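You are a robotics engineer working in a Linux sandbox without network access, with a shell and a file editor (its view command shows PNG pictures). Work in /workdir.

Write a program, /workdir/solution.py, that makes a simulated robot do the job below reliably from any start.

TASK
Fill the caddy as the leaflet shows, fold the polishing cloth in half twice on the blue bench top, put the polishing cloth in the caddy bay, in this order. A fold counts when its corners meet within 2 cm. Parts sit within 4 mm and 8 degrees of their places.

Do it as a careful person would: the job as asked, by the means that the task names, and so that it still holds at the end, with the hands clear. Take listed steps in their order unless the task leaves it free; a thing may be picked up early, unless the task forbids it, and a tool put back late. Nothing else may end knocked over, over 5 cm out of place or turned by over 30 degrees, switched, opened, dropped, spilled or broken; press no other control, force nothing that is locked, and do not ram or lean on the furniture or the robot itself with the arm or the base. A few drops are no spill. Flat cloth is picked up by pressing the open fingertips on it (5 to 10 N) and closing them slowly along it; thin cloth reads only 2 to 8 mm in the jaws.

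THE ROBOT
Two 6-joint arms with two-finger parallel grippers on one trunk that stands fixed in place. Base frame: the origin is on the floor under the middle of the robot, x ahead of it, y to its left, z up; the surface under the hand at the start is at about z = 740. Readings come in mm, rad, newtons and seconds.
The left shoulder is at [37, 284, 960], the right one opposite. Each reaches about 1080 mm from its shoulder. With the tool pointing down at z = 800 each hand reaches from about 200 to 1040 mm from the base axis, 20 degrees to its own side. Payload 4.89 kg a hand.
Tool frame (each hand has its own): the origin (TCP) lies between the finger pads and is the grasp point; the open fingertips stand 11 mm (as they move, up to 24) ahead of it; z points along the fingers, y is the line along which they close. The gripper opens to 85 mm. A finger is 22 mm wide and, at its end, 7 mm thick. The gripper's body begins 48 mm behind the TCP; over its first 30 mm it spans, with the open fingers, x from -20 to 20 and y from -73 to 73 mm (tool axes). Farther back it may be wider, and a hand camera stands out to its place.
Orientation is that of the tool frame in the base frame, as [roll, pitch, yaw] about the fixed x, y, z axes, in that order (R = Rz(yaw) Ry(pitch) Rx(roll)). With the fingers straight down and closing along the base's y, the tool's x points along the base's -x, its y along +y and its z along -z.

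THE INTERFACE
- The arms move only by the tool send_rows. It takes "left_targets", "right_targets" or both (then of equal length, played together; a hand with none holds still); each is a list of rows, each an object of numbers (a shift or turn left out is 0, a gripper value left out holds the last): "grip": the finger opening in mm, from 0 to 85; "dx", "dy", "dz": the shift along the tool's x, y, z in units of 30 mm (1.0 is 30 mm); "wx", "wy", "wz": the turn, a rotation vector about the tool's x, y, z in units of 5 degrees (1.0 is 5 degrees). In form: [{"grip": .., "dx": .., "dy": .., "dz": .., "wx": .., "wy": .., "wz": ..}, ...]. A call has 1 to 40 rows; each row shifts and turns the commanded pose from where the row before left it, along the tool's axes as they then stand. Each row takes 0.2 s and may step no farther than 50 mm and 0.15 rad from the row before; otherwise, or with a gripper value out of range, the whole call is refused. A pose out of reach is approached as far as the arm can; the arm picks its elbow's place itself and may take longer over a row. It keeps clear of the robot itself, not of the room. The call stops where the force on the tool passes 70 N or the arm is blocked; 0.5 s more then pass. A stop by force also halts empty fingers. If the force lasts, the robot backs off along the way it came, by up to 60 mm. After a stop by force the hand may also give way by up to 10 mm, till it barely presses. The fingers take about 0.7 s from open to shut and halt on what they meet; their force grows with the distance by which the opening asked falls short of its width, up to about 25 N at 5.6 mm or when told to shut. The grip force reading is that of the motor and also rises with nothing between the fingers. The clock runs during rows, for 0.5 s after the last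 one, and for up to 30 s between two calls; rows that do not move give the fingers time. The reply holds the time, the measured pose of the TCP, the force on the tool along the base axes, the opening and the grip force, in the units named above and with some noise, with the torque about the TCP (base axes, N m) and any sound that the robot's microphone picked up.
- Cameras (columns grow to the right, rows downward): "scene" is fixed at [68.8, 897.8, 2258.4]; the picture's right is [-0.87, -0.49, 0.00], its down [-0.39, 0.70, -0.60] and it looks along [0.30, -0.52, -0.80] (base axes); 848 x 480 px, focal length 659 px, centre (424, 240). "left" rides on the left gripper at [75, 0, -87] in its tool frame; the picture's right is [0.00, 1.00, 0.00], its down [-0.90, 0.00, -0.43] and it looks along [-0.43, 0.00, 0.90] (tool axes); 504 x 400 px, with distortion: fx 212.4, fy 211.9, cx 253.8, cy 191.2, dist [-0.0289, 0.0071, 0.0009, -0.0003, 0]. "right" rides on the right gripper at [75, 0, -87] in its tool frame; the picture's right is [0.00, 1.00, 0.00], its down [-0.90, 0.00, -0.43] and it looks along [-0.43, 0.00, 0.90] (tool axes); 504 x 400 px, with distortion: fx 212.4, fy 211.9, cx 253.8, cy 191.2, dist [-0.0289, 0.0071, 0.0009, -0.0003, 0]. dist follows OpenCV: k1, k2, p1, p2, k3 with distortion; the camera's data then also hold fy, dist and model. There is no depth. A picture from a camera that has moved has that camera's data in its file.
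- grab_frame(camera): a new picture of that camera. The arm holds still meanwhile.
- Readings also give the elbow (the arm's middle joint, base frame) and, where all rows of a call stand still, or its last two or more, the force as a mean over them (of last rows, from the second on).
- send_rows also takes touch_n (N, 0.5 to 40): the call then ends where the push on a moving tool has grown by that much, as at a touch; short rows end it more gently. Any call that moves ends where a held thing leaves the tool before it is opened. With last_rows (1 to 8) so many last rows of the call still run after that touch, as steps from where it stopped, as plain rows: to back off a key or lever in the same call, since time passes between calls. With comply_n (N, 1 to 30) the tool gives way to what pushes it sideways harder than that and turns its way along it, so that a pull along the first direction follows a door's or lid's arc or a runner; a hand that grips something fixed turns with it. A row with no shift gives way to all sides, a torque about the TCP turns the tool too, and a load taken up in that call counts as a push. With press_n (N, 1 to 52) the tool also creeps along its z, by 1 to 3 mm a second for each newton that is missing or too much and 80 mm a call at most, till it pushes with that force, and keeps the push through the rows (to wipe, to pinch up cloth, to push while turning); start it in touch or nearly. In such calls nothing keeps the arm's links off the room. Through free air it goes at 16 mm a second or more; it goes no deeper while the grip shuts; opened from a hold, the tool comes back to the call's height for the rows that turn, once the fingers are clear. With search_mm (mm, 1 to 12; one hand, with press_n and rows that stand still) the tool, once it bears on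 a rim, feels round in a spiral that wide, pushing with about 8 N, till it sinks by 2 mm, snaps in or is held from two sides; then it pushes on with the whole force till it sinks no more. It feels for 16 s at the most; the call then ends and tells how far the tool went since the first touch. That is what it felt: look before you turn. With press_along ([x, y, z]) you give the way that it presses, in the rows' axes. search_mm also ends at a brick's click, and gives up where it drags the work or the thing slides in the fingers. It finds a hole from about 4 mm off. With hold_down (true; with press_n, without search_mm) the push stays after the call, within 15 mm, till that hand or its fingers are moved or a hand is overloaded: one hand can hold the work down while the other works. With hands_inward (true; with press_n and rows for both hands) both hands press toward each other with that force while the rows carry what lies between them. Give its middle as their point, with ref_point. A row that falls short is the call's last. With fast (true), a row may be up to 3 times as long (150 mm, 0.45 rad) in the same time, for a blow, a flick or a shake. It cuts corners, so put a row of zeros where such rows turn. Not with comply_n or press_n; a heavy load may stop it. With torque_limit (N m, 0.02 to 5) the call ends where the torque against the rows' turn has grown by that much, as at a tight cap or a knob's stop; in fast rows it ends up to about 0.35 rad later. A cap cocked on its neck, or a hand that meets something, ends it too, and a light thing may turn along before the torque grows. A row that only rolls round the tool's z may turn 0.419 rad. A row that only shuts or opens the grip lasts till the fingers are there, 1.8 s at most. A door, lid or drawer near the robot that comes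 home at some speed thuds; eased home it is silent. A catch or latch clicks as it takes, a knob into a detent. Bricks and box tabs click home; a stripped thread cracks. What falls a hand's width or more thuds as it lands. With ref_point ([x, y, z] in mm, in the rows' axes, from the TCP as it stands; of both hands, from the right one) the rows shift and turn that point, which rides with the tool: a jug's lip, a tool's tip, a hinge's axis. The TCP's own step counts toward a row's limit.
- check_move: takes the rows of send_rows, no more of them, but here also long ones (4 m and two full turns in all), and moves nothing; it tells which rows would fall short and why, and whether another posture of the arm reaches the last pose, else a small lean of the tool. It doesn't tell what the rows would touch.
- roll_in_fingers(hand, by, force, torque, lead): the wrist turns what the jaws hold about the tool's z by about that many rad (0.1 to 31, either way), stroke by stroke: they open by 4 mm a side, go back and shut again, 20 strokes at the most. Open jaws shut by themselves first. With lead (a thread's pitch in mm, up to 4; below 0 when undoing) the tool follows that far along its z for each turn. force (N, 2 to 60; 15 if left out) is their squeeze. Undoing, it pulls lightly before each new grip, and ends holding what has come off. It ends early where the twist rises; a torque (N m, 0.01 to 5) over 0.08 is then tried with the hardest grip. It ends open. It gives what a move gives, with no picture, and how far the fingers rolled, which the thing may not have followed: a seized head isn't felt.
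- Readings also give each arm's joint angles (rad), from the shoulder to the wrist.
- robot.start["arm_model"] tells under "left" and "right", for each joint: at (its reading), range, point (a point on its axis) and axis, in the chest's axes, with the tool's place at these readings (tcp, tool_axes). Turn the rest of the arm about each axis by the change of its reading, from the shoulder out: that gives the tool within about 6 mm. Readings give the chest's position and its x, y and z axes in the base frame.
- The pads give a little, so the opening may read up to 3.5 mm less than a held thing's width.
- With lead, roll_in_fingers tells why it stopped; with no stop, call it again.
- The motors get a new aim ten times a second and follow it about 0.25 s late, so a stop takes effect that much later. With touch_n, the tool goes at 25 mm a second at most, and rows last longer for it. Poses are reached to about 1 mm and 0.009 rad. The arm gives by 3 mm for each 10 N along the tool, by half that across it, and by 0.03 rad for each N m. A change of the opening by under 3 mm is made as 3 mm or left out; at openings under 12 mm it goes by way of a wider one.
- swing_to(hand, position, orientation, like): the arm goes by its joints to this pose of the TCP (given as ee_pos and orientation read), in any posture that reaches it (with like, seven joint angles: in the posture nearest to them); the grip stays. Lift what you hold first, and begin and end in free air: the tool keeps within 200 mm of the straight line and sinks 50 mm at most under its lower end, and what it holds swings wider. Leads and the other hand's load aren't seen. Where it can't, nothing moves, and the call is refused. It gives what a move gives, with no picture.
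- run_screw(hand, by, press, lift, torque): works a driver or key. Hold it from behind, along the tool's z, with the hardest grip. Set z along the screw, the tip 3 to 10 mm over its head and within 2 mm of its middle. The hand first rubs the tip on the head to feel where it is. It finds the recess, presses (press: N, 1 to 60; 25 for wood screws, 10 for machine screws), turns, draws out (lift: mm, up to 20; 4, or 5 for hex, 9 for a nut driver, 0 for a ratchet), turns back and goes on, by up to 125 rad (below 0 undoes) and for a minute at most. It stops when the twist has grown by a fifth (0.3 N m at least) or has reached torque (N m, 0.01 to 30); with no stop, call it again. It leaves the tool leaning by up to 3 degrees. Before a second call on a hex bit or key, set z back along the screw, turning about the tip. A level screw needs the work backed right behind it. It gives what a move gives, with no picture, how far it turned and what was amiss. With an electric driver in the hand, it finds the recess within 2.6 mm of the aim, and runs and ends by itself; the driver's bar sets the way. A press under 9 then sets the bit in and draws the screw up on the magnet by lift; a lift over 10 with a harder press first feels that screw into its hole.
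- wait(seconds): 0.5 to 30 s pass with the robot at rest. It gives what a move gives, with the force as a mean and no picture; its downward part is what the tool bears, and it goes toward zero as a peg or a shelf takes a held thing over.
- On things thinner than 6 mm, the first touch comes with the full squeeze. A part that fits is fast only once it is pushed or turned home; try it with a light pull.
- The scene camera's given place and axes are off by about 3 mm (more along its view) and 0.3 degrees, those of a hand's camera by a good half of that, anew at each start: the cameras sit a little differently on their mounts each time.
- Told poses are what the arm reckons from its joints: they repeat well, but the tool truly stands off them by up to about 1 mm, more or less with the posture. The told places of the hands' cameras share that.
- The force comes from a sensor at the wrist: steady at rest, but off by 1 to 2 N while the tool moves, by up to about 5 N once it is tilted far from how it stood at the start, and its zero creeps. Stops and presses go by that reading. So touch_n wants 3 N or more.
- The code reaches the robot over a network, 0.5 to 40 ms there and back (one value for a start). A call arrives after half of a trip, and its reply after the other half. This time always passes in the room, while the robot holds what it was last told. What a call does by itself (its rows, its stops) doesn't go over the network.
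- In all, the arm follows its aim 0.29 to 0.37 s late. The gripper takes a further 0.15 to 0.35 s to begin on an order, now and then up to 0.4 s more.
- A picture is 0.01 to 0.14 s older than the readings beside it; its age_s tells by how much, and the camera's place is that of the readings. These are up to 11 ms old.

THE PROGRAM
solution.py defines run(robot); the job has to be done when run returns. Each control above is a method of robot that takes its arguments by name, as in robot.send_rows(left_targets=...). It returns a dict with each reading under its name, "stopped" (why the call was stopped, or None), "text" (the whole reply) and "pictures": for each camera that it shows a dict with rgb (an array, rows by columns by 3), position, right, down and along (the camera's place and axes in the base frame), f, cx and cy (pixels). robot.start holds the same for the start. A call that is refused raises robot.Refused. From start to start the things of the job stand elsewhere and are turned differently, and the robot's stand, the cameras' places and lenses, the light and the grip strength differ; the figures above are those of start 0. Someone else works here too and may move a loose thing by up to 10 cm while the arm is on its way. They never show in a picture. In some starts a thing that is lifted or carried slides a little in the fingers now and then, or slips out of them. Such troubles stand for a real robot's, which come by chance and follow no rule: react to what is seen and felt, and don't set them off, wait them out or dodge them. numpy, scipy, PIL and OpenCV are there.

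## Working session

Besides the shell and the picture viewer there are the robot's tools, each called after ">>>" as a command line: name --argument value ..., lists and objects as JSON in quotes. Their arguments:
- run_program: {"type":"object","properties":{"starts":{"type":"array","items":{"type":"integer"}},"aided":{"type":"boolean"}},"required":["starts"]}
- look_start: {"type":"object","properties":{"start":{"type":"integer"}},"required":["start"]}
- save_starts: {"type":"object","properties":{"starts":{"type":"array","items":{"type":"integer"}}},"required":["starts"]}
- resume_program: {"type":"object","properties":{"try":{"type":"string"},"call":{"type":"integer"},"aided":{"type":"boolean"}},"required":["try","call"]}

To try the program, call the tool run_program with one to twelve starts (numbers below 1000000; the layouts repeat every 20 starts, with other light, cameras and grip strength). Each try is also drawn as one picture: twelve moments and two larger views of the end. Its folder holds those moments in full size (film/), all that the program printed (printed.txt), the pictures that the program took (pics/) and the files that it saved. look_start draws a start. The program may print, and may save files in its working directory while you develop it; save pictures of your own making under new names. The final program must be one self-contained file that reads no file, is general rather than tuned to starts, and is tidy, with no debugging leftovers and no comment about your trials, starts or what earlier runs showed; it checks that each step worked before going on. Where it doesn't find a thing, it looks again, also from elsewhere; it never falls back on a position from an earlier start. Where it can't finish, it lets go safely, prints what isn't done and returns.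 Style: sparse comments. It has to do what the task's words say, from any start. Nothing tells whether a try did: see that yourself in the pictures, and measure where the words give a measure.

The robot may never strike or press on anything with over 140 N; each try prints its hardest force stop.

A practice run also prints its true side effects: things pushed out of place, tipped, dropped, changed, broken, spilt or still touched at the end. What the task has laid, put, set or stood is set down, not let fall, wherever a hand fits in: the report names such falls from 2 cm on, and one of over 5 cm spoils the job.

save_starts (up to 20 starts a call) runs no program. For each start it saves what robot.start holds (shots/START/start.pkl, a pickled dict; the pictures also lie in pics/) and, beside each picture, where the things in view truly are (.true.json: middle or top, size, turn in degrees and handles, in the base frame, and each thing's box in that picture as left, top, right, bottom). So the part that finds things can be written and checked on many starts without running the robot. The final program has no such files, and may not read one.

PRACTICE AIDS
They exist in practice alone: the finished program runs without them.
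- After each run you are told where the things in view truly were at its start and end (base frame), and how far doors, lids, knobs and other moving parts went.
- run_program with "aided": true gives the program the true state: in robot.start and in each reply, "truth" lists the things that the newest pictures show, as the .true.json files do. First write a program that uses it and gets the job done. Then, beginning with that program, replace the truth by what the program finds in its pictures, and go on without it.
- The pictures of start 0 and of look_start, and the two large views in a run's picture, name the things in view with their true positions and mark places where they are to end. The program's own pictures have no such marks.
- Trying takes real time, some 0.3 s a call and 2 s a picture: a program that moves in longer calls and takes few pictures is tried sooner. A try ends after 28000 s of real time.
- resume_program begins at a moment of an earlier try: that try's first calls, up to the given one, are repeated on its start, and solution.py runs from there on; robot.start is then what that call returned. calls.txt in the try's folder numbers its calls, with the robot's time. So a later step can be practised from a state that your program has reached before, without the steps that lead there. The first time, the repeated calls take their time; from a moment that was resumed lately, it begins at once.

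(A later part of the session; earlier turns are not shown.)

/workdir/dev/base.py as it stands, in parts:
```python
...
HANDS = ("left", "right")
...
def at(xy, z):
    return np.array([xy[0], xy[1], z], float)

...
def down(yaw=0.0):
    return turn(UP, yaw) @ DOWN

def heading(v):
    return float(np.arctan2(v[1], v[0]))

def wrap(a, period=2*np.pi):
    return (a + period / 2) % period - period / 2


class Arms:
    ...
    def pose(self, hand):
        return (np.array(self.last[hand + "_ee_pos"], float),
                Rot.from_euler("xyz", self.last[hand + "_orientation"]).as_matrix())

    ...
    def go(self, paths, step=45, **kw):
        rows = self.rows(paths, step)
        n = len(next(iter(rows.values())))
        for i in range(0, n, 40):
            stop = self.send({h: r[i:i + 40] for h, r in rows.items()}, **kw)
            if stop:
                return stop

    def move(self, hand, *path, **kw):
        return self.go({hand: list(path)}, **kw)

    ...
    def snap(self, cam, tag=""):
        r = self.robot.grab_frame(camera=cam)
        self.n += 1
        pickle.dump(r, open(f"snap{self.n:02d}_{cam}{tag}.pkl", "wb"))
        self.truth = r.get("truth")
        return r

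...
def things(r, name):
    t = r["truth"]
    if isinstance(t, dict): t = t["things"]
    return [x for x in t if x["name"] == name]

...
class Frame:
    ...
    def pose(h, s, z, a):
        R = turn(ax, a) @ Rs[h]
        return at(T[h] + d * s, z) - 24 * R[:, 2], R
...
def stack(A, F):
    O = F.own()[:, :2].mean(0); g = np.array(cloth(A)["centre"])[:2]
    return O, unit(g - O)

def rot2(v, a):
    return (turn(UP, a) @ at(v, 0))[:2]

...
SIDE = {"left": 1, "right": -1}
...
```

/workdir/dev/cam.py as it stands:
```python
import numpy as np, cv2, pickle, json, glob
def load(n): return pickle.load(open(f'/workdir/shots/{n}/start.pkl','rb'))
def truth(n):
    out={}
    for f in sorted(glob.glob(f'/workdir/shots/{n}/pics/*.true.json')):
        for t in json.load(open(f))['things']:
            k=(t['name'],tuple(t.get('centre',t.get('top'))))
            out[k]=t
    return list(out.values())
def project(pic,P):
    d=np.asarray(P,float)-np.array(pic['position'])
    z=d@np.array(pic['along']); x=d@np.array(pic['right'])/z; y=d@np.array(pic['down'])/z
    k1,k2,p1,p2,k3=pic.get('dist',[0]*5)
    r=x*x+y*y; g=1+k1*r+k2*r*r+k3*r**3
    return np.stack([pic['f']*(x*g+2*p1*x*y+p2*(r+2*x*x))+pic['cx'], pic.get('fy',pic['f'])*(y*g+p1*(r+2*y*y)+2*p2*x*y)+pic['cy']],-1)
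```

View /workdir/start0/pics/000_scene.png

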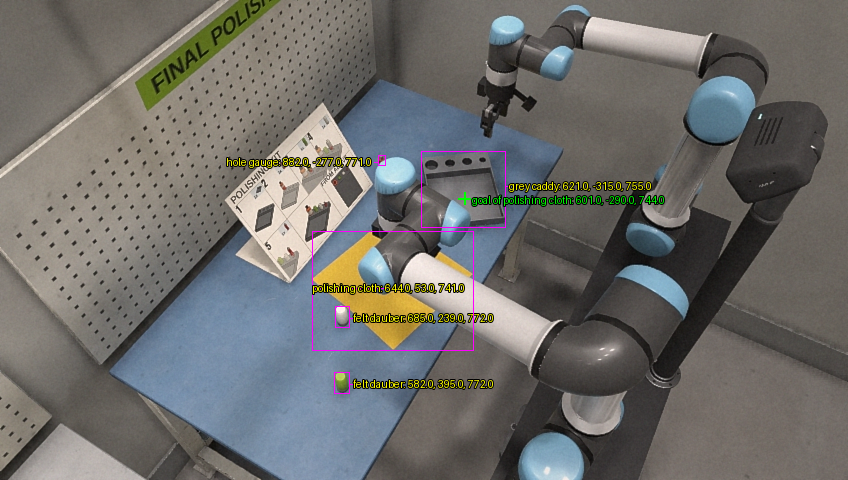

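```bash
cd /workdir && cat > dev/t4.py <<'E'
import sys; sys.path.insert(0,'/workdir/dev')
from cam import *
for n in range(20):
    T=truth(n); g=lambda nm:[t for t in T if t['name']==nm]
    b=g('blue bench top')[0]['top']; 
    f=lambda nm:[[int(v) for v in t['centre'][:2]] for t in g(nm)]
    lf=[t for t in T if 'leaf' in t['name']]
    print(n,'xe',int(b[0]-350),'by',int(b[1]),'cad',f('grey caddy'),int(g('grey caddy')[0]['yaw']),'bot',f('polish bottle'),'gau',f('hole gauge'),'dau',f('felt dauber'),'cl',f('polishing cloth'),'leaf',[(t['centre'][:2],t['yaw']) for t in lf])
print(lf)
print(set(t['name'] for n in range(20) for t in truth(n)))
E
python3 dev/t4.py; python3 - <<'E'
import pickle
s=pickle.load(open('/workdir/shots/3/start.pkl','rb'))
print(s.keys()); print(s['text'][:1500])
print({k:v for k,v in s['pictures']['right'].items() if k!='rgb'})
print(s['arm_model']['right'])
E
```

```text
0 xe 420 by 0 cad [[621, -315]] -143 bot [[828, -213]] gau [[882, -277]] dau [[582, 395], [685, 239]] cl [[644, 53]] leaf []
1 xe 420 by 0 cad [[595, -242]] 90 bot [[866, -219]] gau [[878, -306]] dau [[648, 289], [473, 336]] cl [[689, 65]] leaf []
2 xe 470 by 50 cad [[754, -399]] 88 bot [[827, -137]] gau [[715, -220]] dau [[794, 311], [867, 311]] cl [[750, 79]] leaf []
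3 xe 420 by 50 cad [[636, -294]] 22 bot [[883, -221]] gau [[827, -65]] dau [[652, 457], [817, 297]] cl [[628, 109]] leaf []
4 xe 320 by 100 cad [[506, -253]] -87 bot [[737, -53]] gau [[646, -95]] dau [[551, 349], [709, 519]] cl [[606, 152]] leaf [([886.0, 207.0], -91.0)]
5 xe 320 by 50 cad [[507, -255]] -118 bot [[736, -309]] gau [[710, -169]] dau [[390, 270], [551, 357]] cl [[575, 99]] leaf [([901.0, -16.0], -89.0)]
6 xe 270 by 0 cad [[447, -310]] -89 bot [[712, -260]] gau [[621, -276]] dau [[549, 336], [614, 239]] cl [[553, 57]] leaf [([851.0, 86.0], -89.0)]
7 xe 420 by 100 cad [[599, -231]] -62 bot [[901, -98]] gau [[797, -82]] dau [[763, 364], [840, 361]] cl [[644, 174]] leaf [([987.0, 161.0], -93.0)]
8 xe 320 by 0 cad [[576, -442]] -69 bot [[716, -252]] gau [[565, -236]] dau [[700, 315], [559, 281]] cl [[545, 56]] leaf [([898.0, 59.0], -88.0)]
9 xe 320 by -50 cad [[482, -293]] -84 bot [[691, -334]] gau [[718, -420]] dau [[458, 276], [711, 218]] cl [[602, 13]] leaf [([874.0, -103.0], -88.0)]
10 xe 370 by -50 cad [[582, -380]] -29 bot [[780, -424]] gau [[770, -254]] dau [[636, 333], [789, 242]] cl [[587, 38]] leaf [([935.0, -33.0], -95.0)]
11 xe 320 by -50 cad [[559, -467]] -4 bot [[749, -187]] gau [[571, -276]] dau [[635, 328], [672, 273]] cl [[574, 20]] leaf [([909.0, -50.0], -90.0)]
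12 xe 270 by 50 cad [[505, -255]] -19 bot [[760, -222]] gau [[693, -194]] dau [[748, 405], [432, 440]] cl [[508, 136]] leaf [([859.0, 50.0], -90.0)]
13 xe 370 by -50 cad [[558, -399]] 39 bot [[814, -303]] gau [[790, -239]] dau [[646, 218], [720, 272]] cl [[604, 25]] leaf [([949.0, -46.0], -92.0)]
14 xe 320 by 0 cad [[552, -279]] 4 bot [[737, -206]] gau [[706, -339]] dau [[769, 299], [636, 317]] cl [[575, 49]] leaf [([889.0, -26.0], -87.0)]
15 xe 370 by -50 cad [[553, -351]] -168 bot [[747, -467]] gau [[739, -238]] dau [[650, 376], [632, 256]] cl [[652, 11]] leaf []
16 xe 320 by 50 cad [[561, -356]] -3 bot [[503, -106]] gau [[758, -284]] dau [[612, 392], [503, 393]] cl [[571, 113]] leaf [([900.0, 88.0], -91.0)]
17 xe 270 by -50 cad [[449, -342]] -79 bot [[678, -411]] gau [[697, -191]] dau [[630, 234], [702, 299]] cl [[525, -1]] leaf [([844.0, -66.0], -93.0)]
18 xe 320 by 0 cad [[505, -315]] -84 bot [[834, -279]] gau [[723, -240]] dau [[590, 316], [669, 411]] cl [[564, 31]] leaf [([889.0, 101.0], -87.0)]
19 xe 370 by 100 cad [[564, -167]] -99 bot [[844, -149]] gau [[760, -97]] dau [[785, 316], [568, 418]] cl [[566, 143]] leaf [([953.0, 109.0], -91.0)]
[{'name': 'leaflet', 'centre': [953.0, 109.0, 873.0], 'size': [420.0, 193.0, 265.0], 'yaw': -91.0, 'tilt': 0, 'foot_top_z': [740.0, 1005.0], 'box': [100, 43, 391, 291]}]
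{'felt dauber', 'caddy bay', 'leaflet', 'polishing cloth', 'hole gauge', 'grey caddy', 'polish bottle', 'blue bench top'}
dict_keys(['stopped', 'text', 'time', 'left_ee_pos', 'left_orientation', 'left_force', 'left_wrist_torque', 'left_opening', 'left_grip_force', 'left_joint angles', 'left_elbow', 'right_ee_pos', 'right_orientation', 'right_force', 'right_wrist_torque', 'right_opening', 'right_grip_force', 'right_joint angles', 'right_elbow', 'chest position', 'chest axes', 'pictures', 'arm_model'])
time: 0.0
left_ee_pos: [679.1, 336.8, 1023.5]
left_orientation: [3.141, 0.0, 3.14]
left_force: [0.0, 0.0, 0.0]
left_wrist_torque: [0.0, 0.0, 0.0]
left_opening: 85.3
left_grip_force: 0.0
left_joint angles: [-0.084, 0.312, 0.0, 1.513, 1.827, 1.571, -0.086]
left_elbow: [191.0, 424.0, 1363.9]
right_ee_pos: [668.2, -232.2, 982.1]
right_orientation: [3.141, 0.002, -3.141]
right_force: [0.0, 0.0, 0.0]
right_wrist_torque: [0.0, 0.0, 0.0]
right_opening: 85.3
right_grip_force: 0.1
right_joint angles: [0.087, 0.368, 0.0, 1.548, 1.918, 1.571, 0.087]
right_elbow: [212.1, -399.9, 1356.9]
chest position: [0.1, -0.1, 960.0]
chest axes: [[1.0, 0.0, 0.0], [0.0, 1.0, 0.0], [0.0, 0.0, 1.0]]
{'position': array([ 592.7, -230.9, 1069. ]), 'right': array([ 7.e-04,  1.e+00, -1.e-03]), 'down': array([ 9.011e-01, -1.000e-04,  4.335e-01]), 'along': array([ 0.4335, -0.0012, -0.9011]), 'f': 212.4, 'cx': 253.8, 'cy': 191.2, 'fy': 211.9, 'dist': array([-0.0289,  0.0071,  0.0009, -0.0003,  0.    ]), 'model': 'radial', 'age_s': 0.124}
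{'at': [0.08744, 0.36809, 0.0, 1.54776, 1.91742, 1.57062, 0.08709], 'range': [[-2.96706, 2.96706], [-1.65806, 1.95477], [0.0, 0.0], [0.03491, 2.86234], [-1.15192, 4.76475], [-2.96706, 2.96706], [-3.05433, 3.05433]], 'point': [[60.0, -420.0, 0.0], [48.0, -282.5, 0.0], [48.0, -282.5, 0.0], [211.7, -399.7, 396.5], [579.2, -367.5, 263.9], [568.1, -241.0, 263.9], [667.9, -232.2, 164.1]], 'axis': [[0.0, 0.0, 1.0], [-0.0873, 0.9962, 0.0], [0.0, 0.0, 0.0], [-0.0873, 0.9962, 0.0], [0.0873, -0.9962, 0.0], [-0.9962, -0.0873, -0.0015], [0.0015, 0.0003, -1.0]], 'slides': [False, False, False, False, False, False, False], 'tcp': [668.1, -232.2, 22.0], 'tool_axes': [[-1.0, -0.0002, -0.0015], [-0.0002, 1.0, 0.0003], [0.0015, 0.0003, -1.0]]}
```

```bash
cd /workdir && cat > dev/exp24.py <<'E'
def over(A, h, xy, z, yaw, tag):
    R = down(yaw)
    p = at(xy, z) - 75 * R[:, 0]
    q, R0 = A.pose(h); y0 = heading(-R0[:, 0])
    A.move(h, *[(q + k * (p - q), down(y0 + k * (yaw - y0)), 85) for k in (.33, .67, 1)])
    e = A.pose(h)[0] - p
    A.move(h, (p, R))
    print(tag, e.round(1), (A.pose(h)[0] - p).round(1), Rot.from_matrix(A.pose(h)[1] @ R.T).as_rotvec().round(3))
    A.snap(h, tag)

def run(robot):
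    A = Arms(robot)
    xe = things(A.last, "blue bench top")[0]["top"][0] - 350
    T = []
    for x in (400, xe + 350):
        A.go({h: [(at([x, 280 * SIDE[h]], 1100), down(0), 85)] for h in HANDS})
        for h in HANDS:
            t = A.snap(h, "survey")["truth"]; T += t["things"] if isinstance(t, dict) else t
    get = lambda n: list({tuple(t["centre"]): t for t in T if t["name"] == n}.values())
    A.go({h: [(at([xe + 200, 330 * SIDE[h]], 950), down(0), 85)] for h in HANDS})
    for t in get("felt dauber"):
        over(A, "left", t["centre"], 900, -1.2, "dauber")
    over(A, "left", t["centre"], 880, 1.5, "dauber")
    c = get("polishing cloth")[0]
    over(A, "left", np.array(c["centre"][:2]) + [0, 60], 1030, -1.57, "cloth")
    over(A, "left", [xe + 100, 400], 1000, 0, "park")
    for n in ("polish bottle", "hole gauge"):
        over(A, "right", get(n)[0]["centre"], 900, -1.2, n[-5:])
    cad = get("grey caddy")[0]; y = np.radians(cad["yaw"])
    over(A, "right", cad["centre"], 1000, 0, "caddy")
    row = np.array(cad["centre"][:2]) + rot2([0, 101], y)
    y0 = wrap(y + 0.2 - np.pi / 2, np.pi) + np.pi / 2 - 0.2
    over(A, "right", row, 890, y0, "holes")
    over(A, "right", row, 890, y0 - np.pi, "holes")
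    over(A, "right", [xe, 0], 890, 0, "edge")
E
cat dev/base.py dev/exp24.py > solution.py
```

```text
(no output)
```

>>> run_program --starts '[20,27,32,36,22,39,26,35]' --aided true

```text
start 20: the program ran to its end; ended at 52 s after 40 calls; force stops 0; side effects: none; picture: runs/027_start20/film.png
truly, at the start (base frame, mm): grey caddy middle [621.0, -315.0, 755.0], turned -143.0 degrees; polish bottle middle [828.0, -213.0, 789.0], turned -179.0 degrees; felt dauber middle [581.0, 395.0, 772.0], turned 178.0 degrees; felt dauber middle [684.0, 240.0, 772.0], turned -124.0 degrees; hole gauge middle [882.0, -277.0, 771.0], turned 75.0 degrees; polishing cloth middle [644.0, 53.0, 741.0], its own corners [[527.0, 245.0, 741.0], [455.0, -65.0, 741.0], [761.0, -134.0, 741.0], [834.0, 170.0, 742.0]], 99% lying open; blue bench top top [770.0, 0.0, 740.0], turned 90.0 degrees; caddy bay top [601.0, -289.0, 744.0], turned 37.0 degrees
truly, at the end (base frame, mm): grey caddy middle [621.0, -315.0, 755.0], turned -143.0 degrees; felt dauber middle [581.0, 395.0, 772.0], turned 178.0 degrees; felt dauber middle [684.0, 240.0, 772.0], turned -124.0 degrees; hole gauge middle [882.0, -277.0, 771.0], turned 75.0 degrees; polishing cloth middle [644.0, 53.0, 741.0], its own corners [[527.0, 245.0, 741.0], [455.0, -65.0, 741.0], [761.0, -134.0, 741.0], [834.0, 170.0, 742.0]], 99% lying open; blue bench top top [770.0, 0.0, 740.0], turned 90.0 degrees; caddy bay top [601.0, -289.0, 744.0], turned 37.0 degrees
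dauber [ 0.3  0.4 -0.2] [ 0.2  0.5 -0.2] [0.004 0.001 0.002]
dauber [-0.2 -1.3  0.9] [-0.6 -0.4  0.5] [-0.005 -0.002 -0.006]
dauber [-0.   0.4  0.2] [-0.2  0.4  0.2] [-0.001 -0.008 -0.   ]
cloth [ 1.2 -0.5  0.4] [ 0.  -0.1  0.1] [ 0.007  0.002 -0.003]
park [ 0.5  0.2 -1.7] [-0.5 -0.5 -0.7] [ 0.002  0.003 -0.007]
ottle [-0.5  0.9  0.5] [ 0.2 -0.7  0.5] [-0.001 -0.009 -0.003]
gauge [-0.1 -0.1  0.2] [ 0.  -0.1  0.1] [-0.003  0.003 -0.001]
caddy [-0.1  0.7 -2.4] [-0.3 -0.4  0.5] [-0.004  0.002  0.002]
holes [ 0.   0.4 -0.2] [-0.2  0.2 -0.3] [ 0.003 -0.004  0.003]
holes [0.1 0.2 0. ] [0.2 0.2 0.1] [ 0.006  0.002 -0.002]
edge [-0.5 -0.5 -1.6] [0.1 0.  0.3] [ 0.004 -0.    -0.002]

start 27: the program ran to its end; ended at 52 s after 40 calls; force stops 0; side effects: none; picture: runs/027_start27/film.png
truly, at the start (base frame, mm): grey caddy middle [599.0, -231.0, 755.0], turned -62.0 degrees; polish bottle middle [901.0, -98.0, 789.0], turned 137.0 degrees; felt dauber middle [763.0, 364.0, 772.0], turned -79.0 degrees; felt dauber middle [840.0, 361.0, 772.0], turned -126.0 degrees; hole gauge middle [797.0, -82.0, 771.0], turned -82.0 degrees; polishing cloth middle [644.0, 174.0, 741.0], its own corners [[528.0, 367.0, 741.0], [454.0, 58.0, 741.0], [759.0, -14.0, 741.0], [835.0, 290.0, 742.0]], 99% lying open; blue bench top top [770.0, 100.0, 740.0], turned 90.0 degrees; caddy bay top [570.0, -247.0, 744.0], turned 118.0 degrees
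truly, at the end (base frame, mm): grey caddy middle [599.0, -231.0, 755.0], turned -62.0 degrees; polish bottle middle [901.0, -98.0, 789.0], turned 137.0 degrees; felt dauber middle [763.0, 364.0, 772.0], turned -79.0 degrees; felt dauber middle [840.0, 361.0, 772.0], turned -126.0 degrees; hole gauge middle [797.0, -82.0, 771.0], turned -82.0 degrees; polishing cloth middle [644.0, 174.0, 741.0], its own corners [[528.0, 367.0, 741.0], [454.0, 58.0, 741.0], [759.0, -14.0, 741.0], [835.0, 290.0, 742.0]], 99% lying open; blue bench top top [770.0, 100.0, 740.0], turned 90.0 degrees; caddy bay top [570.0, -247.0, 744.0], turned 118.0 degrees
dauber [ 0.4 -1.   0.7] [ 0.   0.2 -0.4] [ 0.002 -0.001 -0.005]
dauber [-0.6  0.1  0.2] [ 0.2  1.2 -0.7] [-0.004  0.     0.002]
dauber [ 0.4 -0.8  0.9] [-0.  -0.2 -0.2] [ 0.002 -0.001  0.003]
cloth [-1.3  1.3  0.5] [ 0.1 -0.3 -0.6] [ 0.005  0.006 -0.001]
park [-0.6  0.2 -0.5] [ 0.4  0.4 -0.4] [0.002 0.005 0.006]
ottle [-0.3 -0.1  1.4] [-0.3  0.   0.5] [ 0.004  0.002 -0.001]
gauge [ 0.7  0.2 -1.6] [ 0.1 -0.1  0. ] [-0.003 -0.001 -0.001]
caddy [-0.1 -1.1 -1.4] [-0.4  0.4  0. ] [-0.002  0.    -0.002]
holes [ 0.4 -0.7 -0.3] [ 0.   0.4 -0.2] [-0.003  0.002  0.   ]
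holes [-0.7 -0.6 -0.1] [-0.6  0.3  0.1] [ 0.003 -0.002  0.002]
edge [ 0.4  0.5 -0.5] [ 0.8 -0.2 -0.2] [-0.001  0.009 -0.002]

start 32: the program ran to its end; ended at 53 s after 40 calls; force stops 0; side effects: none; picture: runs/027_start32/film.png
truly, at the start (base frame, mm): grey caddy middle [505.0, -254.0, 755.0], turned -19.0 degrees; polish bottle middle [760.0, -222.0, 789.0], turned 37.0 degrees; felt dauber middle [748.0, 405.0, 772.0], turned 113.0 degrees; felt dauber middle [432.0, 440.0, 772.0], turned 121.0 degrees; hole gauge middle [693.0, -194.0, 771.0], turned 157.0 degrees; polishing cloth middle [508.0, 136.0, 741.0], its own corners [[351.0, 297.0, 741.0], [351.0, -21.0, 741.0], [665.0, -19.0, 741.0], [666.0, 293.0, 742.0]], 97% lying open; blue bench top top [620.0, 50.0, 740.0], turned 90.0 degrees; caddy bay top [494.0, -285.0, 744.0], turned 161.0 degrees; leaflet middle [859.0, 50.0, 873.0], turned -90.0 degrees
truly, at the end (base frame, mm): grey caddy middle [505.0, -254.0, 755.0], turned -19.0 degrees; polish bottle middle [760.0, -222.0, 789.0], turned 37.0 degrees; felt dauber middle [748.0, 405.0, 772.0], turned 113.0 degrees; felt dauber middle [432.0, 440.0, 772.0], turned 121.0 degrees; polishing cloth middle [508.0, 136.0, 741.0], its own corners [[351.0, 297.0, 741.0], [351.0, -21.0, 741.0], [665.0, -19.0, 741.0], [666.0, 293.0, 742.0]], 97% lying open; blue bench top top [620.0, 50.0, 740.0], turned 90.0 degrees; caddy bay top [494.0, -285.0, 744.0], turned 161.0 degrees
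dauber [ 1.2  0.  -0.2] [-0.2  0.   0. ] [-0.002 -0.003  0.002]
dauber [-0.6  0.5  0.2] [0.8 1.  0.1] [0.001 0.002 0.001]
dauber [-0.4 -0.3 -0.4] [ 0.4 -0.2  0.5] [ 0.     0.007 -0.   ]
cloth [-0.7 -0.1  0.5] [0.2 0.6 0.5] [-0.007  0.001 -0.005]
park [-0.7 -0.3  0.5] [ 0.3 -0.1 -0.7] [ 0.002  0.002 -0.006]
ottle [ 0.1 -1.2 -0.6] [ 0.2  0.2 -0.1] [-0.005 -0.    -0.003]
gauge [-0.6  0.1 -0.6] [ 0.7 -0.4  0.6] [ 0.001 -0.001 -0.005]
caddy [-0.2 -0.6  0. ] [-0.4  0.3 -0.3] [-0.002 -0.     0.001]
holes [0.  0.6 1. ] [ 0.6 -0.1 -0.1] [-0.001  0.003  0.002]
holes [-0.9 -0.9 -0.5] [-0.1  0.  -0.6] [-0.003 -0.004  0.003]
edge [-0.2  0.7  1.6] [0.5 0.3 0.1] [-0.001  0.001  0.002]

start 36: the program ran to its end; ended at 53 s after 40 calls; force stops 0; side effects: none; picture: runs/027_start36/film.png
truly, at the start (base frame, mm): grey caddy middle [561.0, -356.0, 755.0], turned -3.0 degrees; polish bottle middle [503.0, -107.0, 789.0], turned -19.0 degrees; felt dauber middle [612.0, 391.0, 772.0], turned 128.0 degrees; felt dauber middle [504.0, 393.0, 772.0], turned 145.0 degrees; hole gauge middle [758.0, -285.0, 771.0], turned -74.0 degrees; polishing cloth middle [571.0, 113.0, 741.0], its own corners [[443.0, 298.0, 741.0], [389.0, -15.0, 741.0], [698.0, -67.0, 741.0], [754.0, 241.0, 742.0]], 99% lying open; blue bench top top [670.0, 50.0, 740.0], turned 90.0 degrees; caddy bay top [559.0, -388.0, 744.0], turned 177.0 degrees; leaflet middle [900.0, 87.0, 873.0], turned -91.0 degrees
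truly, at the end (base frame, mm): grey caddy middle [561.0, -356.0, 755.0], turned -3.0 degrees; polish bottle middle [503.0, -107.0, 789.0], turned -19.0 degrees; felt dauber middle [612.0, 391.0, 772.0], turned 128.0 degrees; felt dauber middle [504.0, 393.0, 772.0], turned 145.0 degrees; hole gauge middle [758.0, -285.0, 771.0], turned -74.0 degrees; polishing cloth middle [571.0, 113.0, 741.0], its own corners [[443.0, 298.0, 741.0], [389.0, -15.0, 741.0], [698.0, -67.0, 741.0], [754.0, 241.0, 742.0]], 99% lying open; blue bench top top [670.0, 50.0, 740.0], turned 90.0 degrees; caddy bay top [559.0, -388.0, 744.0], turned 177.0 degrees
dauber [-0.5 -0.1  0. ] [ 0.4 -0.3  0. ] [-0.001  0.001  0.002]
dauber [-0.7  0.6 -0.3] [ 0.4  0.7 -0.6] [0.001 0.008 0.002]
dauber [-0.2 -0.9  1.3] [-0.   0.1  0.3] [0.003 0.005 0.001]
cloth [-1.8 -0.1 -0.3] [0.4 0.4 0.9] [ 0.    -0.001 -0.001]
park [ 0.3  0.  -0.6] [ 0.7 -0.1  0.2] [-0.001  0.005  0.004]
ottle [-0.4  0.3 -0.5] [-0.4  0.  -0.4] [ 0.002 -0.001 -0.003]
gauge [1.9 1.5 0.8] [-0.1 -0.4 -0.3] [ 0.001 -0.008 -0.001]
caddy [0.1 0.  0.3] [0.4 0.1 0.3] [ 0.004  0.005 -0.002]
holes [-0.2 -0.2 -0.4] [ 0.1 -0.  -0.3] [-0.001 -0.003 -0.003]
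   SHORT: right hand out of reach, approached as far as the arm can: row 23 (row 23: joint 6 at its end (1 is at the shoulder); short by 4.0 mm and 0.07 rad)
   SHORT: right hand out of reach, approached as far as the arm can: row 1 (row 1: joint 6 at its end (1 is at the shoulder); short by 5.0 mm and 0.105 rad)
holes [ 9.7 -2.3 -0.3] [ 9.3 -3.3 -0.5] [ 0.004 -0.003  0.204]
edge [ 0.4 -0.   0.8] [0.6 0.1 0.8] [-0.004  0.003 -0.004]

start 22: the program ran to its end; ended at 52 s after 40 calls; force stops 0; side effects: none; picture: runs/027_start22/film.png
truly, at the start (base frame, mm): grey caddy middle [754.0, -399.0, 755.0], turned 88.0 degrees; polish bottle middle [827.0, -137.0, 789.0], turned 21.0 degrees; felt dauber middle [794.0, 312.0, 772.0], turned 8.0 degrees; felt dauber middle [867.0, 311.0, 772.0], turned 19.0 degrees; hole gauge middle [715.0, -220.0, 771.0], turned -30.0 degrees; polishing cloth middle [750.0, 79.0, 741.0], its own corners [[620.0, 263.0, 741.0], [569.0, -51.0, 741.0], [879.0, -99.0, 741.0], [931.0, 209.0, 742.0]], 99% lying open; blue bench top top [820.0, 50.0, 740.0], turned 90.0 degrees; caddy bay top [786.0, -400.0, 744.0], turned -92.0 degrees
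truly, at the end (base frame, mm): grey caddy middle [754.0, -399.0, 755.0], turned 88.0 degrees; polish bottle middle [827.0, -137.0, 789.0], turned 21.0 degrees; felt dauber middle [794.0, 312.0, 772.0], turned 8.0 degrees; felt dauber middle [867.0, 311.0, 772.0], turned 19.0 degrees; hole gauge middle [715.0, -220.0, 771.0], turned -30.0 degrees; polishing cloth middle [750.0, 79.0, 741.0], its own corners [[620.0, 263.0, 741.0], [569.0, -51.0, 741.0], [879.0, -99.0, 741.0], [931.0, 209.0, 742.0]], 99% lying open; blue bench top top [820.0, 50.0, 740.0], turned 90.0 degrees; caddy bay top [786.0, -400.0, 744.0], turned -92.0 degrees
dauber [ 0.5 -0.4  0.7] [-0.1  0.3 -0.2] [ 0.005  0.001 -0.006]
dauber [-0.5  0.3  0.7] [ 0.  -0.7 -0.1] [0.003 0.001 0.002]
dauber [0.9 0.1 0.1] [-0.5  0.5 -0.1] [0.004 0.001 0.001]
cloth [-1.5  0.3 -0.1] [-0.2 -0.  -0.2] [ 0.     0.004 -0.003]
park [ 0.6 -0.3 -1.4] [-0.6  0.1  0.2] [ 0.002 -0.    -0.002]
ottle [ 1.  -0.1  0.3] [-0.1 -0.9  0.3] [ 0.002  0.001 -0.003]
gauge [ 0.  -0.3 -0.2] [ 0.2 -0.1 -0.3] [-0.003  0.     0.004]
caddy [-0.8  0.1 -0.3] [ 0.1 -0.2  0.1] [-0.002 -0.002 -0.002]
holes [ 0.2  0.7 -0.9] [ 0.1 -0.8  0.1] [-0.002  0.004 -0.   ]
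holes [-0.6  0.1 -0.2] [ 0.2  0.8 -0.2] [-0.    -0.006  0.001]
edge [0.6 0.2 0.6] [-0.1 -0.8  0.2] [0.004 0.    0.   ]

start 39: the program ran to its end; ended at 51 s after 40 calls; force stops 0; side effects: none; picture: runs/027_start39/film.png
truly, at the start (base frame, mm): grey caddy middle [564.0, -167.0, 755.0], turned -99.0 degrees; polish bottle middle [844.0, -149.0, 789.0], turned -124.0 degrees; felt dauber middle [785.0, 316.0, 772.0], turned -121.0 degrees; felt dauber middle [568.0, 418.0, 772.0], turned 7.0 degrees; hole gauge middle [760.0, -97.0, 771.0], turned -125.0 degrees; polishing cloth middle [566.0, 143.0, 741.0], its own corners [[446.0, 333.0, 741.0], [379.0, 22.0, 741.0], [686.0, -42.0, 741.0], [754.0, 263.0, 742.0]], 99% lying open; blue bench top top [720.0, 100.0, 740.0], turned 90.0 degrees; caddy bay top [532.0, -162.0, 744.0], turned 81.0 degrees; leaflet middle [953.0, 109.0, 873.0], turned -91.0 degrees
truly, at the end (base frame, mm): grey caddy middle [564.0, -167.0, 755.0], turned -99.0 degrees; polish bottle middle [844.0, -149.0, 789.0], turned -124.0 degrees; felt dauber middle [785.0, 316.0, 772.0], turned -121.0 degrees; felt dauber middle [568.0, 418.0, 772.0], turned 7.0 degrees; hole gauge middle [760.0, -97.0, 771.0], turned -125.0 degrees; polishing cloth middle [566.0, 143.0, 741.0], its own corners [[446.0, 333.0, 741.0], [379.0, 22.0, 741.0], [686.0, -42.0, 741.0], [754.0, 263.0, 742.0]], 99% lying open; blue bench top top [720.0, 100.0, 740.0], turned 90.0 degrees; caddy bay top [532.0, -162.0, 744.0], turned 81.0 degrees
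dauber [-0.5 -1.2 -1.2] [-0.2  0.6  0.6] [-0.001 -0.006 -0.003]
dauber [-0.3 -0.9  0.5] [0.6 0.2 0.4] [-0.001  0.001  0.006]
dauber [ 0.4  0.2 -0.8] [ 0.2 -0.1  0.1] [ 0.006  0.003 -0.006]
cloth [-0.4  0.2  1.6] [ 0.   0.3 -0.6] [-0.003  0.004  0.008]
park [0.9 0.2 2.2] [-0.2 -0.6 -0.4] [ 0.004  0.005 -0.006]
ottle [-0.7  0.9 -0.1] [ 0.4 -0.9 -0.2] [-0.003 -0.005  0.002]
gauge [0.5 1.  0.6] [-0.1 -0.5  0.5] [ 0.002 -0.003  0.002]
caddy [-0.3 -0.3 -0.5] [0.5 0.3 0.2] [ 0.002 -0.004 -0.006]
holes [-1.   0.2  0. ] [ 0.7 -0.4  0. ] [ 0.001 -0.004 -0.003]
holes [ 0.7  0.2 -0.1] [-0.2 -0.7  0. ] [0.001 0.005 0.005]
edge [1.  1.6 0.3] [ 0.7 -0.   0.2] [-0.002 -0.002 -0.001]

start 26: the program ran to its end; ended at 52 s after 40 calls; force stops 0; side effects: none; picture: runs/027_start26/film.png
truly, at the start (base frame, mm): grey caddy middle [447.0, -310.0, 755.0], turned -89.0 degrees; polish bottle middle [712.0, -260.0, 789.0], turned 13.0 degrees; felt dauber middle [549.0, 336.0, 772.0], turned 166.0 degrees; felt dauber middle [613.0, 240.0, 772.0], turned -86.0 degrees; hole gauge middle [621.0, -276.0, 771.0], turned -91.0 degrees; polishing cloth middle [553.0, 57.0, 741.0], its own corners [[442.0, 253.0, 741.0], [360.0, -55.0, 741.0], [664.0, -133.0, 741.0], [746.0, 168.0, 742.0]], 99% lying open; blue bench top top [620.0, 0.0, 740.0], turned 90.0 degrees; caddy bay top [414.0, -311.0, 744.0], turned 91.0 degrees; leaflet middle [851.0, 86.0, 873.0], turned -89.0 degrees
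truly, at the end (base frame, mm): grey caddy middle [447.0, -310.0, 755.0], turned -89.0 degrees; polish bottle middle [712.0, -260.0, 789.0], turned 13.0 degrees; felt dauber middle [549.0, 336.0, 772.0], turned 166.0 degrees; felt dauber middle [613.0, 240.0, 772.0], turned -86.0 degrees; polishing cloth middle [553.0, 57.0, 741.0], its own corners [[442.0, 253.0, 741.0], [360.0, -55.0, 741.0], [664.0, -133.0, 741.0], [746.0, 168.0, 742.0]], 99% lying open; blue bench top top [620.0, 0.0, 740.0], turned 90.0 degrees; caddy bay top [414.0, -311.0, 744.0], turned 91.0 degrees
dauber [-0.2  0.6 -0.4] [ 0.2  0.  -0.5] [-0.004  0.002  0.006]
dauber [-0.2 -0.5  0.4] [-0.9  0.6  0.4] [-0.003  0.003 -0.004]
dauber [ 0.1  0.2 -0.1] [-0.1  0.1  0.1] [-0.    -0.006  0.003]
cloth [-0.9  0.2  0.1] [-0.6 -0.7 -0.2] [ 0.003  0.    -0.001]
park [ 0.1  0.3 -1.8] [0.4 0.2 0.5] [-0.001 -0.002 -0.004]
ottle [-0.1 -1.1 -0.5] [ 0.1  0.6 -0.2] [-0.002 -0.003 -0.003]
gauge [-0.1 -0.3  0.3] [-0.1  0.   0.1] [-0.007  0.003  0.006]
caddy [-0.5 -0.3 -0.8] [0.6 0.2 0.6] [-0.004 -0.     0.004]
holes [-0.1  0.4  0.3] [ 0.3 -0.6  0.3] [-0.002  0.006 -0.002]
holes [ 0.  -0.2 -0.5] [-0.1 -0.2  1. ] [-0.005 -0.008 -0.003]
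edge [-0.8  0.3  1. ] [ 0.5 -0.3  0.2] [0.004 0.007 0.002]

start 35: the program ran to its end; ended at 52 s after 40 calls; force stops 0; side effects: none; picture: runs/027_start35/film.png
truly, at the start (base frame, mm): grey caddy middle [553.0, -351.0, 755.0], turned -168.0 degrees; polish bottle middle [747.0, -467.0, 789.0], turned 37.0 degrees; felt dauber middle [650.0, 377.0, 772.0], turned 98.0 degrees; felt dauber middle [632.0, 256.0, 772.0], turned -25.0 degrees; hole gauge middle [739.0, -238.0, 771.0], turned -180.0 degrees; polishing cloth middle [652.0, 11.0, 741.0], its own corners [[532.0, 202.0, 741.0], [464.0, -109.0, 741.0], [772.0, -174.0, 741.0], [840.0, 131.0, 742.0]], 100% lying open; blue bench top top [720.0, -50.0, 740.0], turned 90.0 degrees; caddy bay top [546.0, -320.0, 744.0], turned 12.0 degrees; leaflet middle [951.0, -52.0, 873.0], turned -91.0 degrees
truly, at the end (base frame, mm): grey caddy middle [553.0, -351.0, 755.0], turned -168.0 degrees; polish bottle middle [747.0, -467.0, 789.0], turned 37.0 degrees; felt dauber middle [650.0, 377.0, 772.0], turned 98.0 degrees; felt dauber middle [632.0, 256.0, 772.0], turned -25.0 degrees; hole gauge middle [739.0, -238.0, 771.0], turned -180.0 degrees; polishing cloth middle [652.0, 11.0, 741.0], its own corners [[532.0, 202.0, 741.0], [464.0, -109.0, 741.0], [772.0, -174.0, 741.0], [840.0, 131.0, 742.0]], 100% lying open; blue bench top top [720.0, -50.0, 740.0], turned 90.0 degrees; caddy bay top [546.0, -320.0, 744.0], turned 12.0 degrees
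dauber [-0.5 -0.3  0.2] [-0.4 -0.1  0.1] [-0.     0.001 -0.003]
dauber [ 0.9 -0.6  0.4] [0.5 0.5 0.4] [-0.     0.001  0.006]
dauber [ 0.4  0.7 -0.6] [-0.3 -0.3 -0.9] [ 0.004  0.003 -0.   ]
cloth [ 0.3  0.4 -0.6] [-0.3  0.1  1.1] [-0.004 -0.006 -0.005]
park [-1.7 -0.7 -0.3] [ 0.3  0.1 -0.4] [ 0.006 -0.    -0.004]
ottle [ 0.5 -0.7  0.6] [-0.3  0.4  0.2] [ 0.002 -0.005  0.001]
gauge [ 1.   0.5 -0.5] [ 0.3 -0.6 -0.1] [0.007 0.001 0.   ]
caddy [-0.7  0.3  0. ] [0.7 0.5 0.1] [ 0.004 -0.002  0.004]
holes [-0.7 -0.4  0.8] [-0.7 -0.8 -0.5] [0.005 0.001 0.005]
holes [ 0.3  1.2 -1. ] [-0.1 -0.2  0.2] [-0.002  0.001 -0.   ]
edge [-3.  -0.2  1.3] [0.6 0.7 0.1] [ 0.011 -0.    -0.004]
```

```bash
cd /workdir && cat dev/snaps.py; ls runs/027_start39; python3 dev/snaps.py 4 504 '027_start39/*'
```

```text
import sys,glob,cv2,numpy as np,os,pickle
# snaps.py cols width run/pattern ...
cols=int(sys.argv[1]); W=int(sys.argv[2]); fs=[]
for p in sys.argv[3:]: fs+=sorted(glob.glob('/workdir/runs/'+p+'*.pkl'))
ims=[]
for f in fs:
    r=pickle.load(open(f,'rb')); r=list(r['pictures'].values())[0] if 'pictures' in r else r
    im=np.ascontiguousarray(r['rgb'][:,:,::-1])
    if os.environ.get('CROP'): x0,y0,x1,y1=map(int,os.environ['CROP'].split(',')); im=im[y0:y1,x0:x1]
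    s=W/im.shape[1]; im=cv2.resize(im,(W,int(im.shape[0]*s)),interpolation=cv2.INTER_AREA if s<1 else cv2.INTER_CUBIC)
    cv2.putText(im,f.split('/')[3].split('start')[1]+':'+os.path.basename(f)[4:-4],(4,14),0,0.5,(0,0,255),1); ims.append(im)
H=max(i.shape[0] for i in ims); ims=[np.vstack([i,np.zeros((H-i.shape[0],W,3),np.uint8)]) for i in ims]
while len(ims)%cols: ims.append(ims[0]*0)
cv2.imwrite('/workdir/v/s.png',np.vstack([np.hstack(ims[i:i+cols]) for i in range(0,len(ims),cols)])); print(len(fs))
calls.txt
film
film.png
pics
printed.txt
snap01_leftsurvey.pkl
snap02_rightsurvey.pkl
snap03_leftsurvey.pkl
snap04_rightsurvey.pkl
snap05_leftdauber.pkl
snap06_leftdauber.pkl
snap07_leftdauber.pkl
snap08_leftcloth.pkl
snap09_leftpark.pkl
snap10_rightottle.pkl
snap11_rightgauge.pkl
snap12_rightcaddy.pkl
snap13_rightholes.pkl
snap14_rightholes.pkl
snap15_rightedge.pkl
solution.py
15
```

View /workdir/v/s.png

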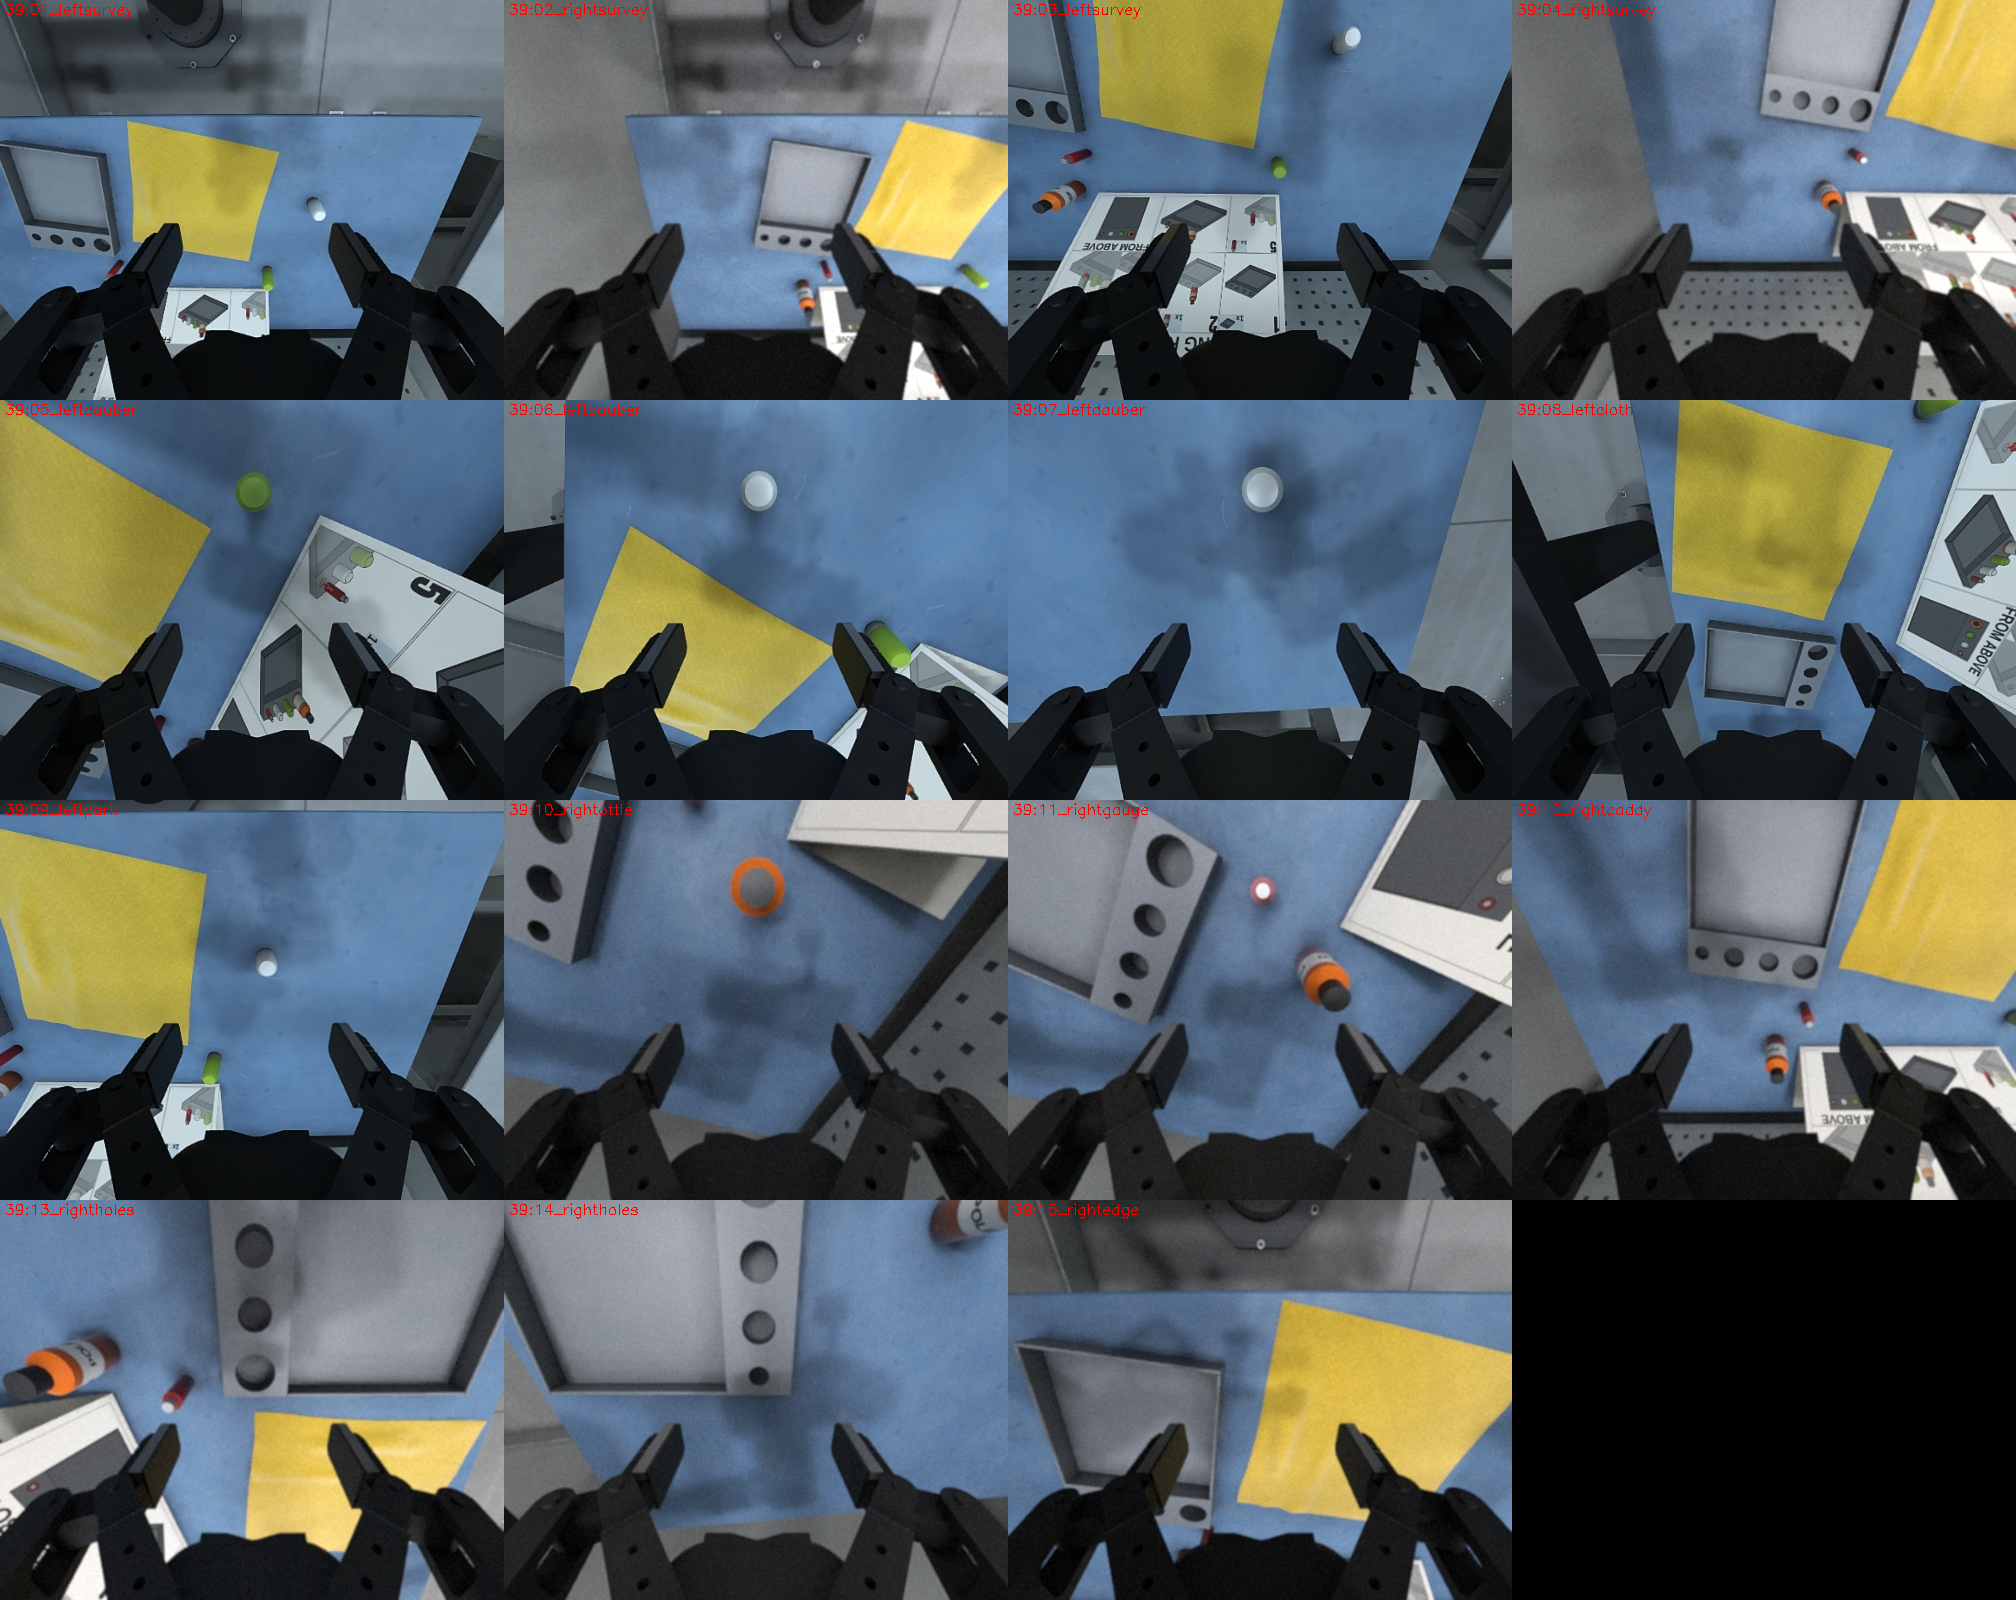

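```bash
cd /workdir && cat > dev/data.py <<'E'
import numpy as np, cv2, pickle, json, glob, sys
sys.path.insert(0,'/workdir/dev')
from cam import *
def layout_truth(n):
    T=truth(n%20); g=lambda nm:[t for t in T if t['name']==nm]
    return dict(xe=g('blue bench top')[0]['top'][0]-350, by=g('blue bench top')[0]['top'][1], caddy=(*g('grey caddy')[0]['centre'][:2],np.radians(g('grey caddy')[0]['yaw'])),
      bottle=g('polish bottle')[0]['centre'][:2], gauge=g('hole gauge')[0]['centre'][:2], daubers=[t['centre'][:2] for t in g('felt dauber')],
      cloth=np.array(g('polishing cloth')[0]['own_corners']), leaf=[(*t['centre'][:2],np.radians(t['yaw'])) for t in g('leaflet')])
def snaps(pat):
    for f in sorted(glob.glob('/workdir/runs/'+pat+'*.pkl')):
        r=pickle.load(open(f,'rb')); n=int(f.split('/')[3].split('start')[1])
        yield n, f.split('/')[-1][4:-4], list(r['pictures'].values())[0], r
def starts():
    for n in range(20):
        s=load(n)
        for h in ('left','right'): yield n,h,s['pictures'][h],s
def sheet(ims,cols,name='s'):
    H=max(i.shape[0] for i in ims); W=max(i.shape[1] for i in ims)
    ims=[cv2.copyMakeBorder(i,0,H-i.shape[0],0,W-i.shape[1],0) for i in ims]
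    while len(ims)%cols: ims.append(ims[0]*0)
    cv2.imwrite(f'/workdir/v/{name}.png',np.vstack([np.hstack(ims[i:i+cols]) for i in range(0,len(ims),cols)])[:,:,::-1])
E
cat > dev/t5.py <<'E'
from data import *
np.set_printoptions(precision=2,suppress=True,linewidth=200)
def col(pic,P):
    u,v=np.round(project(pic,P)).astype(int)
    if not(2<u<500 and 2<v<215): return None
    return cv2.GaussianBlur(pic['rgb'].astype(np.float32),(0,0),.8)[v,u]
def lc(c): l=np.log(c+4); return np.stack([l[...,0]-l[...,1],l[...,2]-l[...,1]],-1)
S={}
for n,tag,pic,r in list(starts())+list(snaps('027*/*')):
    T=layout_truth(n); im=cv2.GaussianBlur(pic['rgb'].astype(np.float32),(0,0),1.5)[:215]; L=lc(im)
    m=(L[...,1]-L[...,0]>0.3)&(im.mean(-1)>40); b=np.median(L[m],0); br=np.percentile(im[m][:,1],70)
    S.setdefault('bench_abs',[]).append([*b,br])
    S.setdefault('bench_sd',[]).append([*np.percentile(L[m][:,1]-L[m][:,0]-b[1]+b[0],[1,99]),0])
    c=T['caddy']
    for k,P in [('cloth',T['cloth'].mean(0)),('caddy',[c[0],c[1],744]),('gauge',[*T['gauge'],770]),('bottle',[*T['bottle'],806]),('d',[*T['daubers'][0],785]),('d',[*T['daubers'][1],785]),('floor',[T['xe']-30,pic['position'][1],740])]:
        x=col(pic,P)
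        if x is None or (k in('gauge','bottle') and np.hypot(*(np.array(P[:2])-pic['position'][:2]))<120): continue
        l=lc(x)-b
        if k=='d': k='green' if l[1]<-.6 else 'white'
        S.setdefault(k,[]).append([*l,x[1]/br])
for k,v in S.items(): print(k,len(v),*np.percentile(v,[0,5,50,95,100],axis=0).T)
E
cd dev && python3 t5.py
```

```text
bench_abs 160 [-0.33 -0.29 -0.21 -0.16 -0.15] [0.14 0.15 0.18 0.25 0.27] [103.25 113.1  135.82 171.31 188.52]
bench_sd 160 [-0.26 -0.15 -0.07 -0.03 -0.  ] [0.01 0.04 0.06 0.08 0.09] [0. 0. 0. 0. 0.]
cloth 81 [0.2  0.32 0.37 0.39 0.4 ] [-1.27 -1.25 -1.09 -0.89 -0.82] [1.09 1.11 1.31 1.64 1.79]
caddy 71 [0.16 0.17 0.19 0.21 0.22] [-0.19 -0.18 -0.17 -0.14 -0.14] [0.81 0.83 1.13 1.46 1.59]
green 41 [-0.05 -0.02  0.02  0.05  0.06] [-1.31 -1.22 -0.93 -0.74 -0.69] [0.81 0.87 1.14 1.39 1.44]
white 51 [0.18 0.19 0.21 0.22 0.25] [-0.24 -0.22 -0.21 -0.18 -0.15] [1.15 1.22 1.47 1.69 1.72]
floor 45 [0.18 0.19 0.21 0.22 0.23] [-0.22 -0.21 -0.2  -0.16 -0.14] [0.17 0.34 0.72 1.03 1.3 ]
gauge 33 [0.7  0.74 1.13 1.4  1.42] [-0.17 -0.15 -0.11  0.01  0.05] [0.17 0.19 0.4  0.6  0.7 ]
bottle 31 [0.25 0.32 0.81 0.93 0.96] [-1.15 -1.11 -0.85 -0.2  -0.19] [0.17 0.18 0.57 0.93 0.98]
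```

```bash
cd /workdir/dev && cat > t6.py <<'E'
from data import *
ims=[]
for n,tag,pic,r in snaps('027*/*'):
    T=layout_truth(n)
    for P in [T['bottle'],T['gauge'],*T['daubers']]:
        d=np.array([*P,780])-pic['position']
        if d@pic['along']<50 or np.linalg.norm(d)>300: continue
        u,v=np.round(project(pic,[*P,780])).astype(int)
        if 45<u<459 and 45<v<205: ims.append(cv2.resize(pic['rgb'][v-45:v+45,u-45:u+45],None,fx=2,fy=2,interpolation=cv2.INTER_CUBIC))
sheet(ims[:50],10); print(len(ims))
E
python3 t6.py
```

```text
65
```

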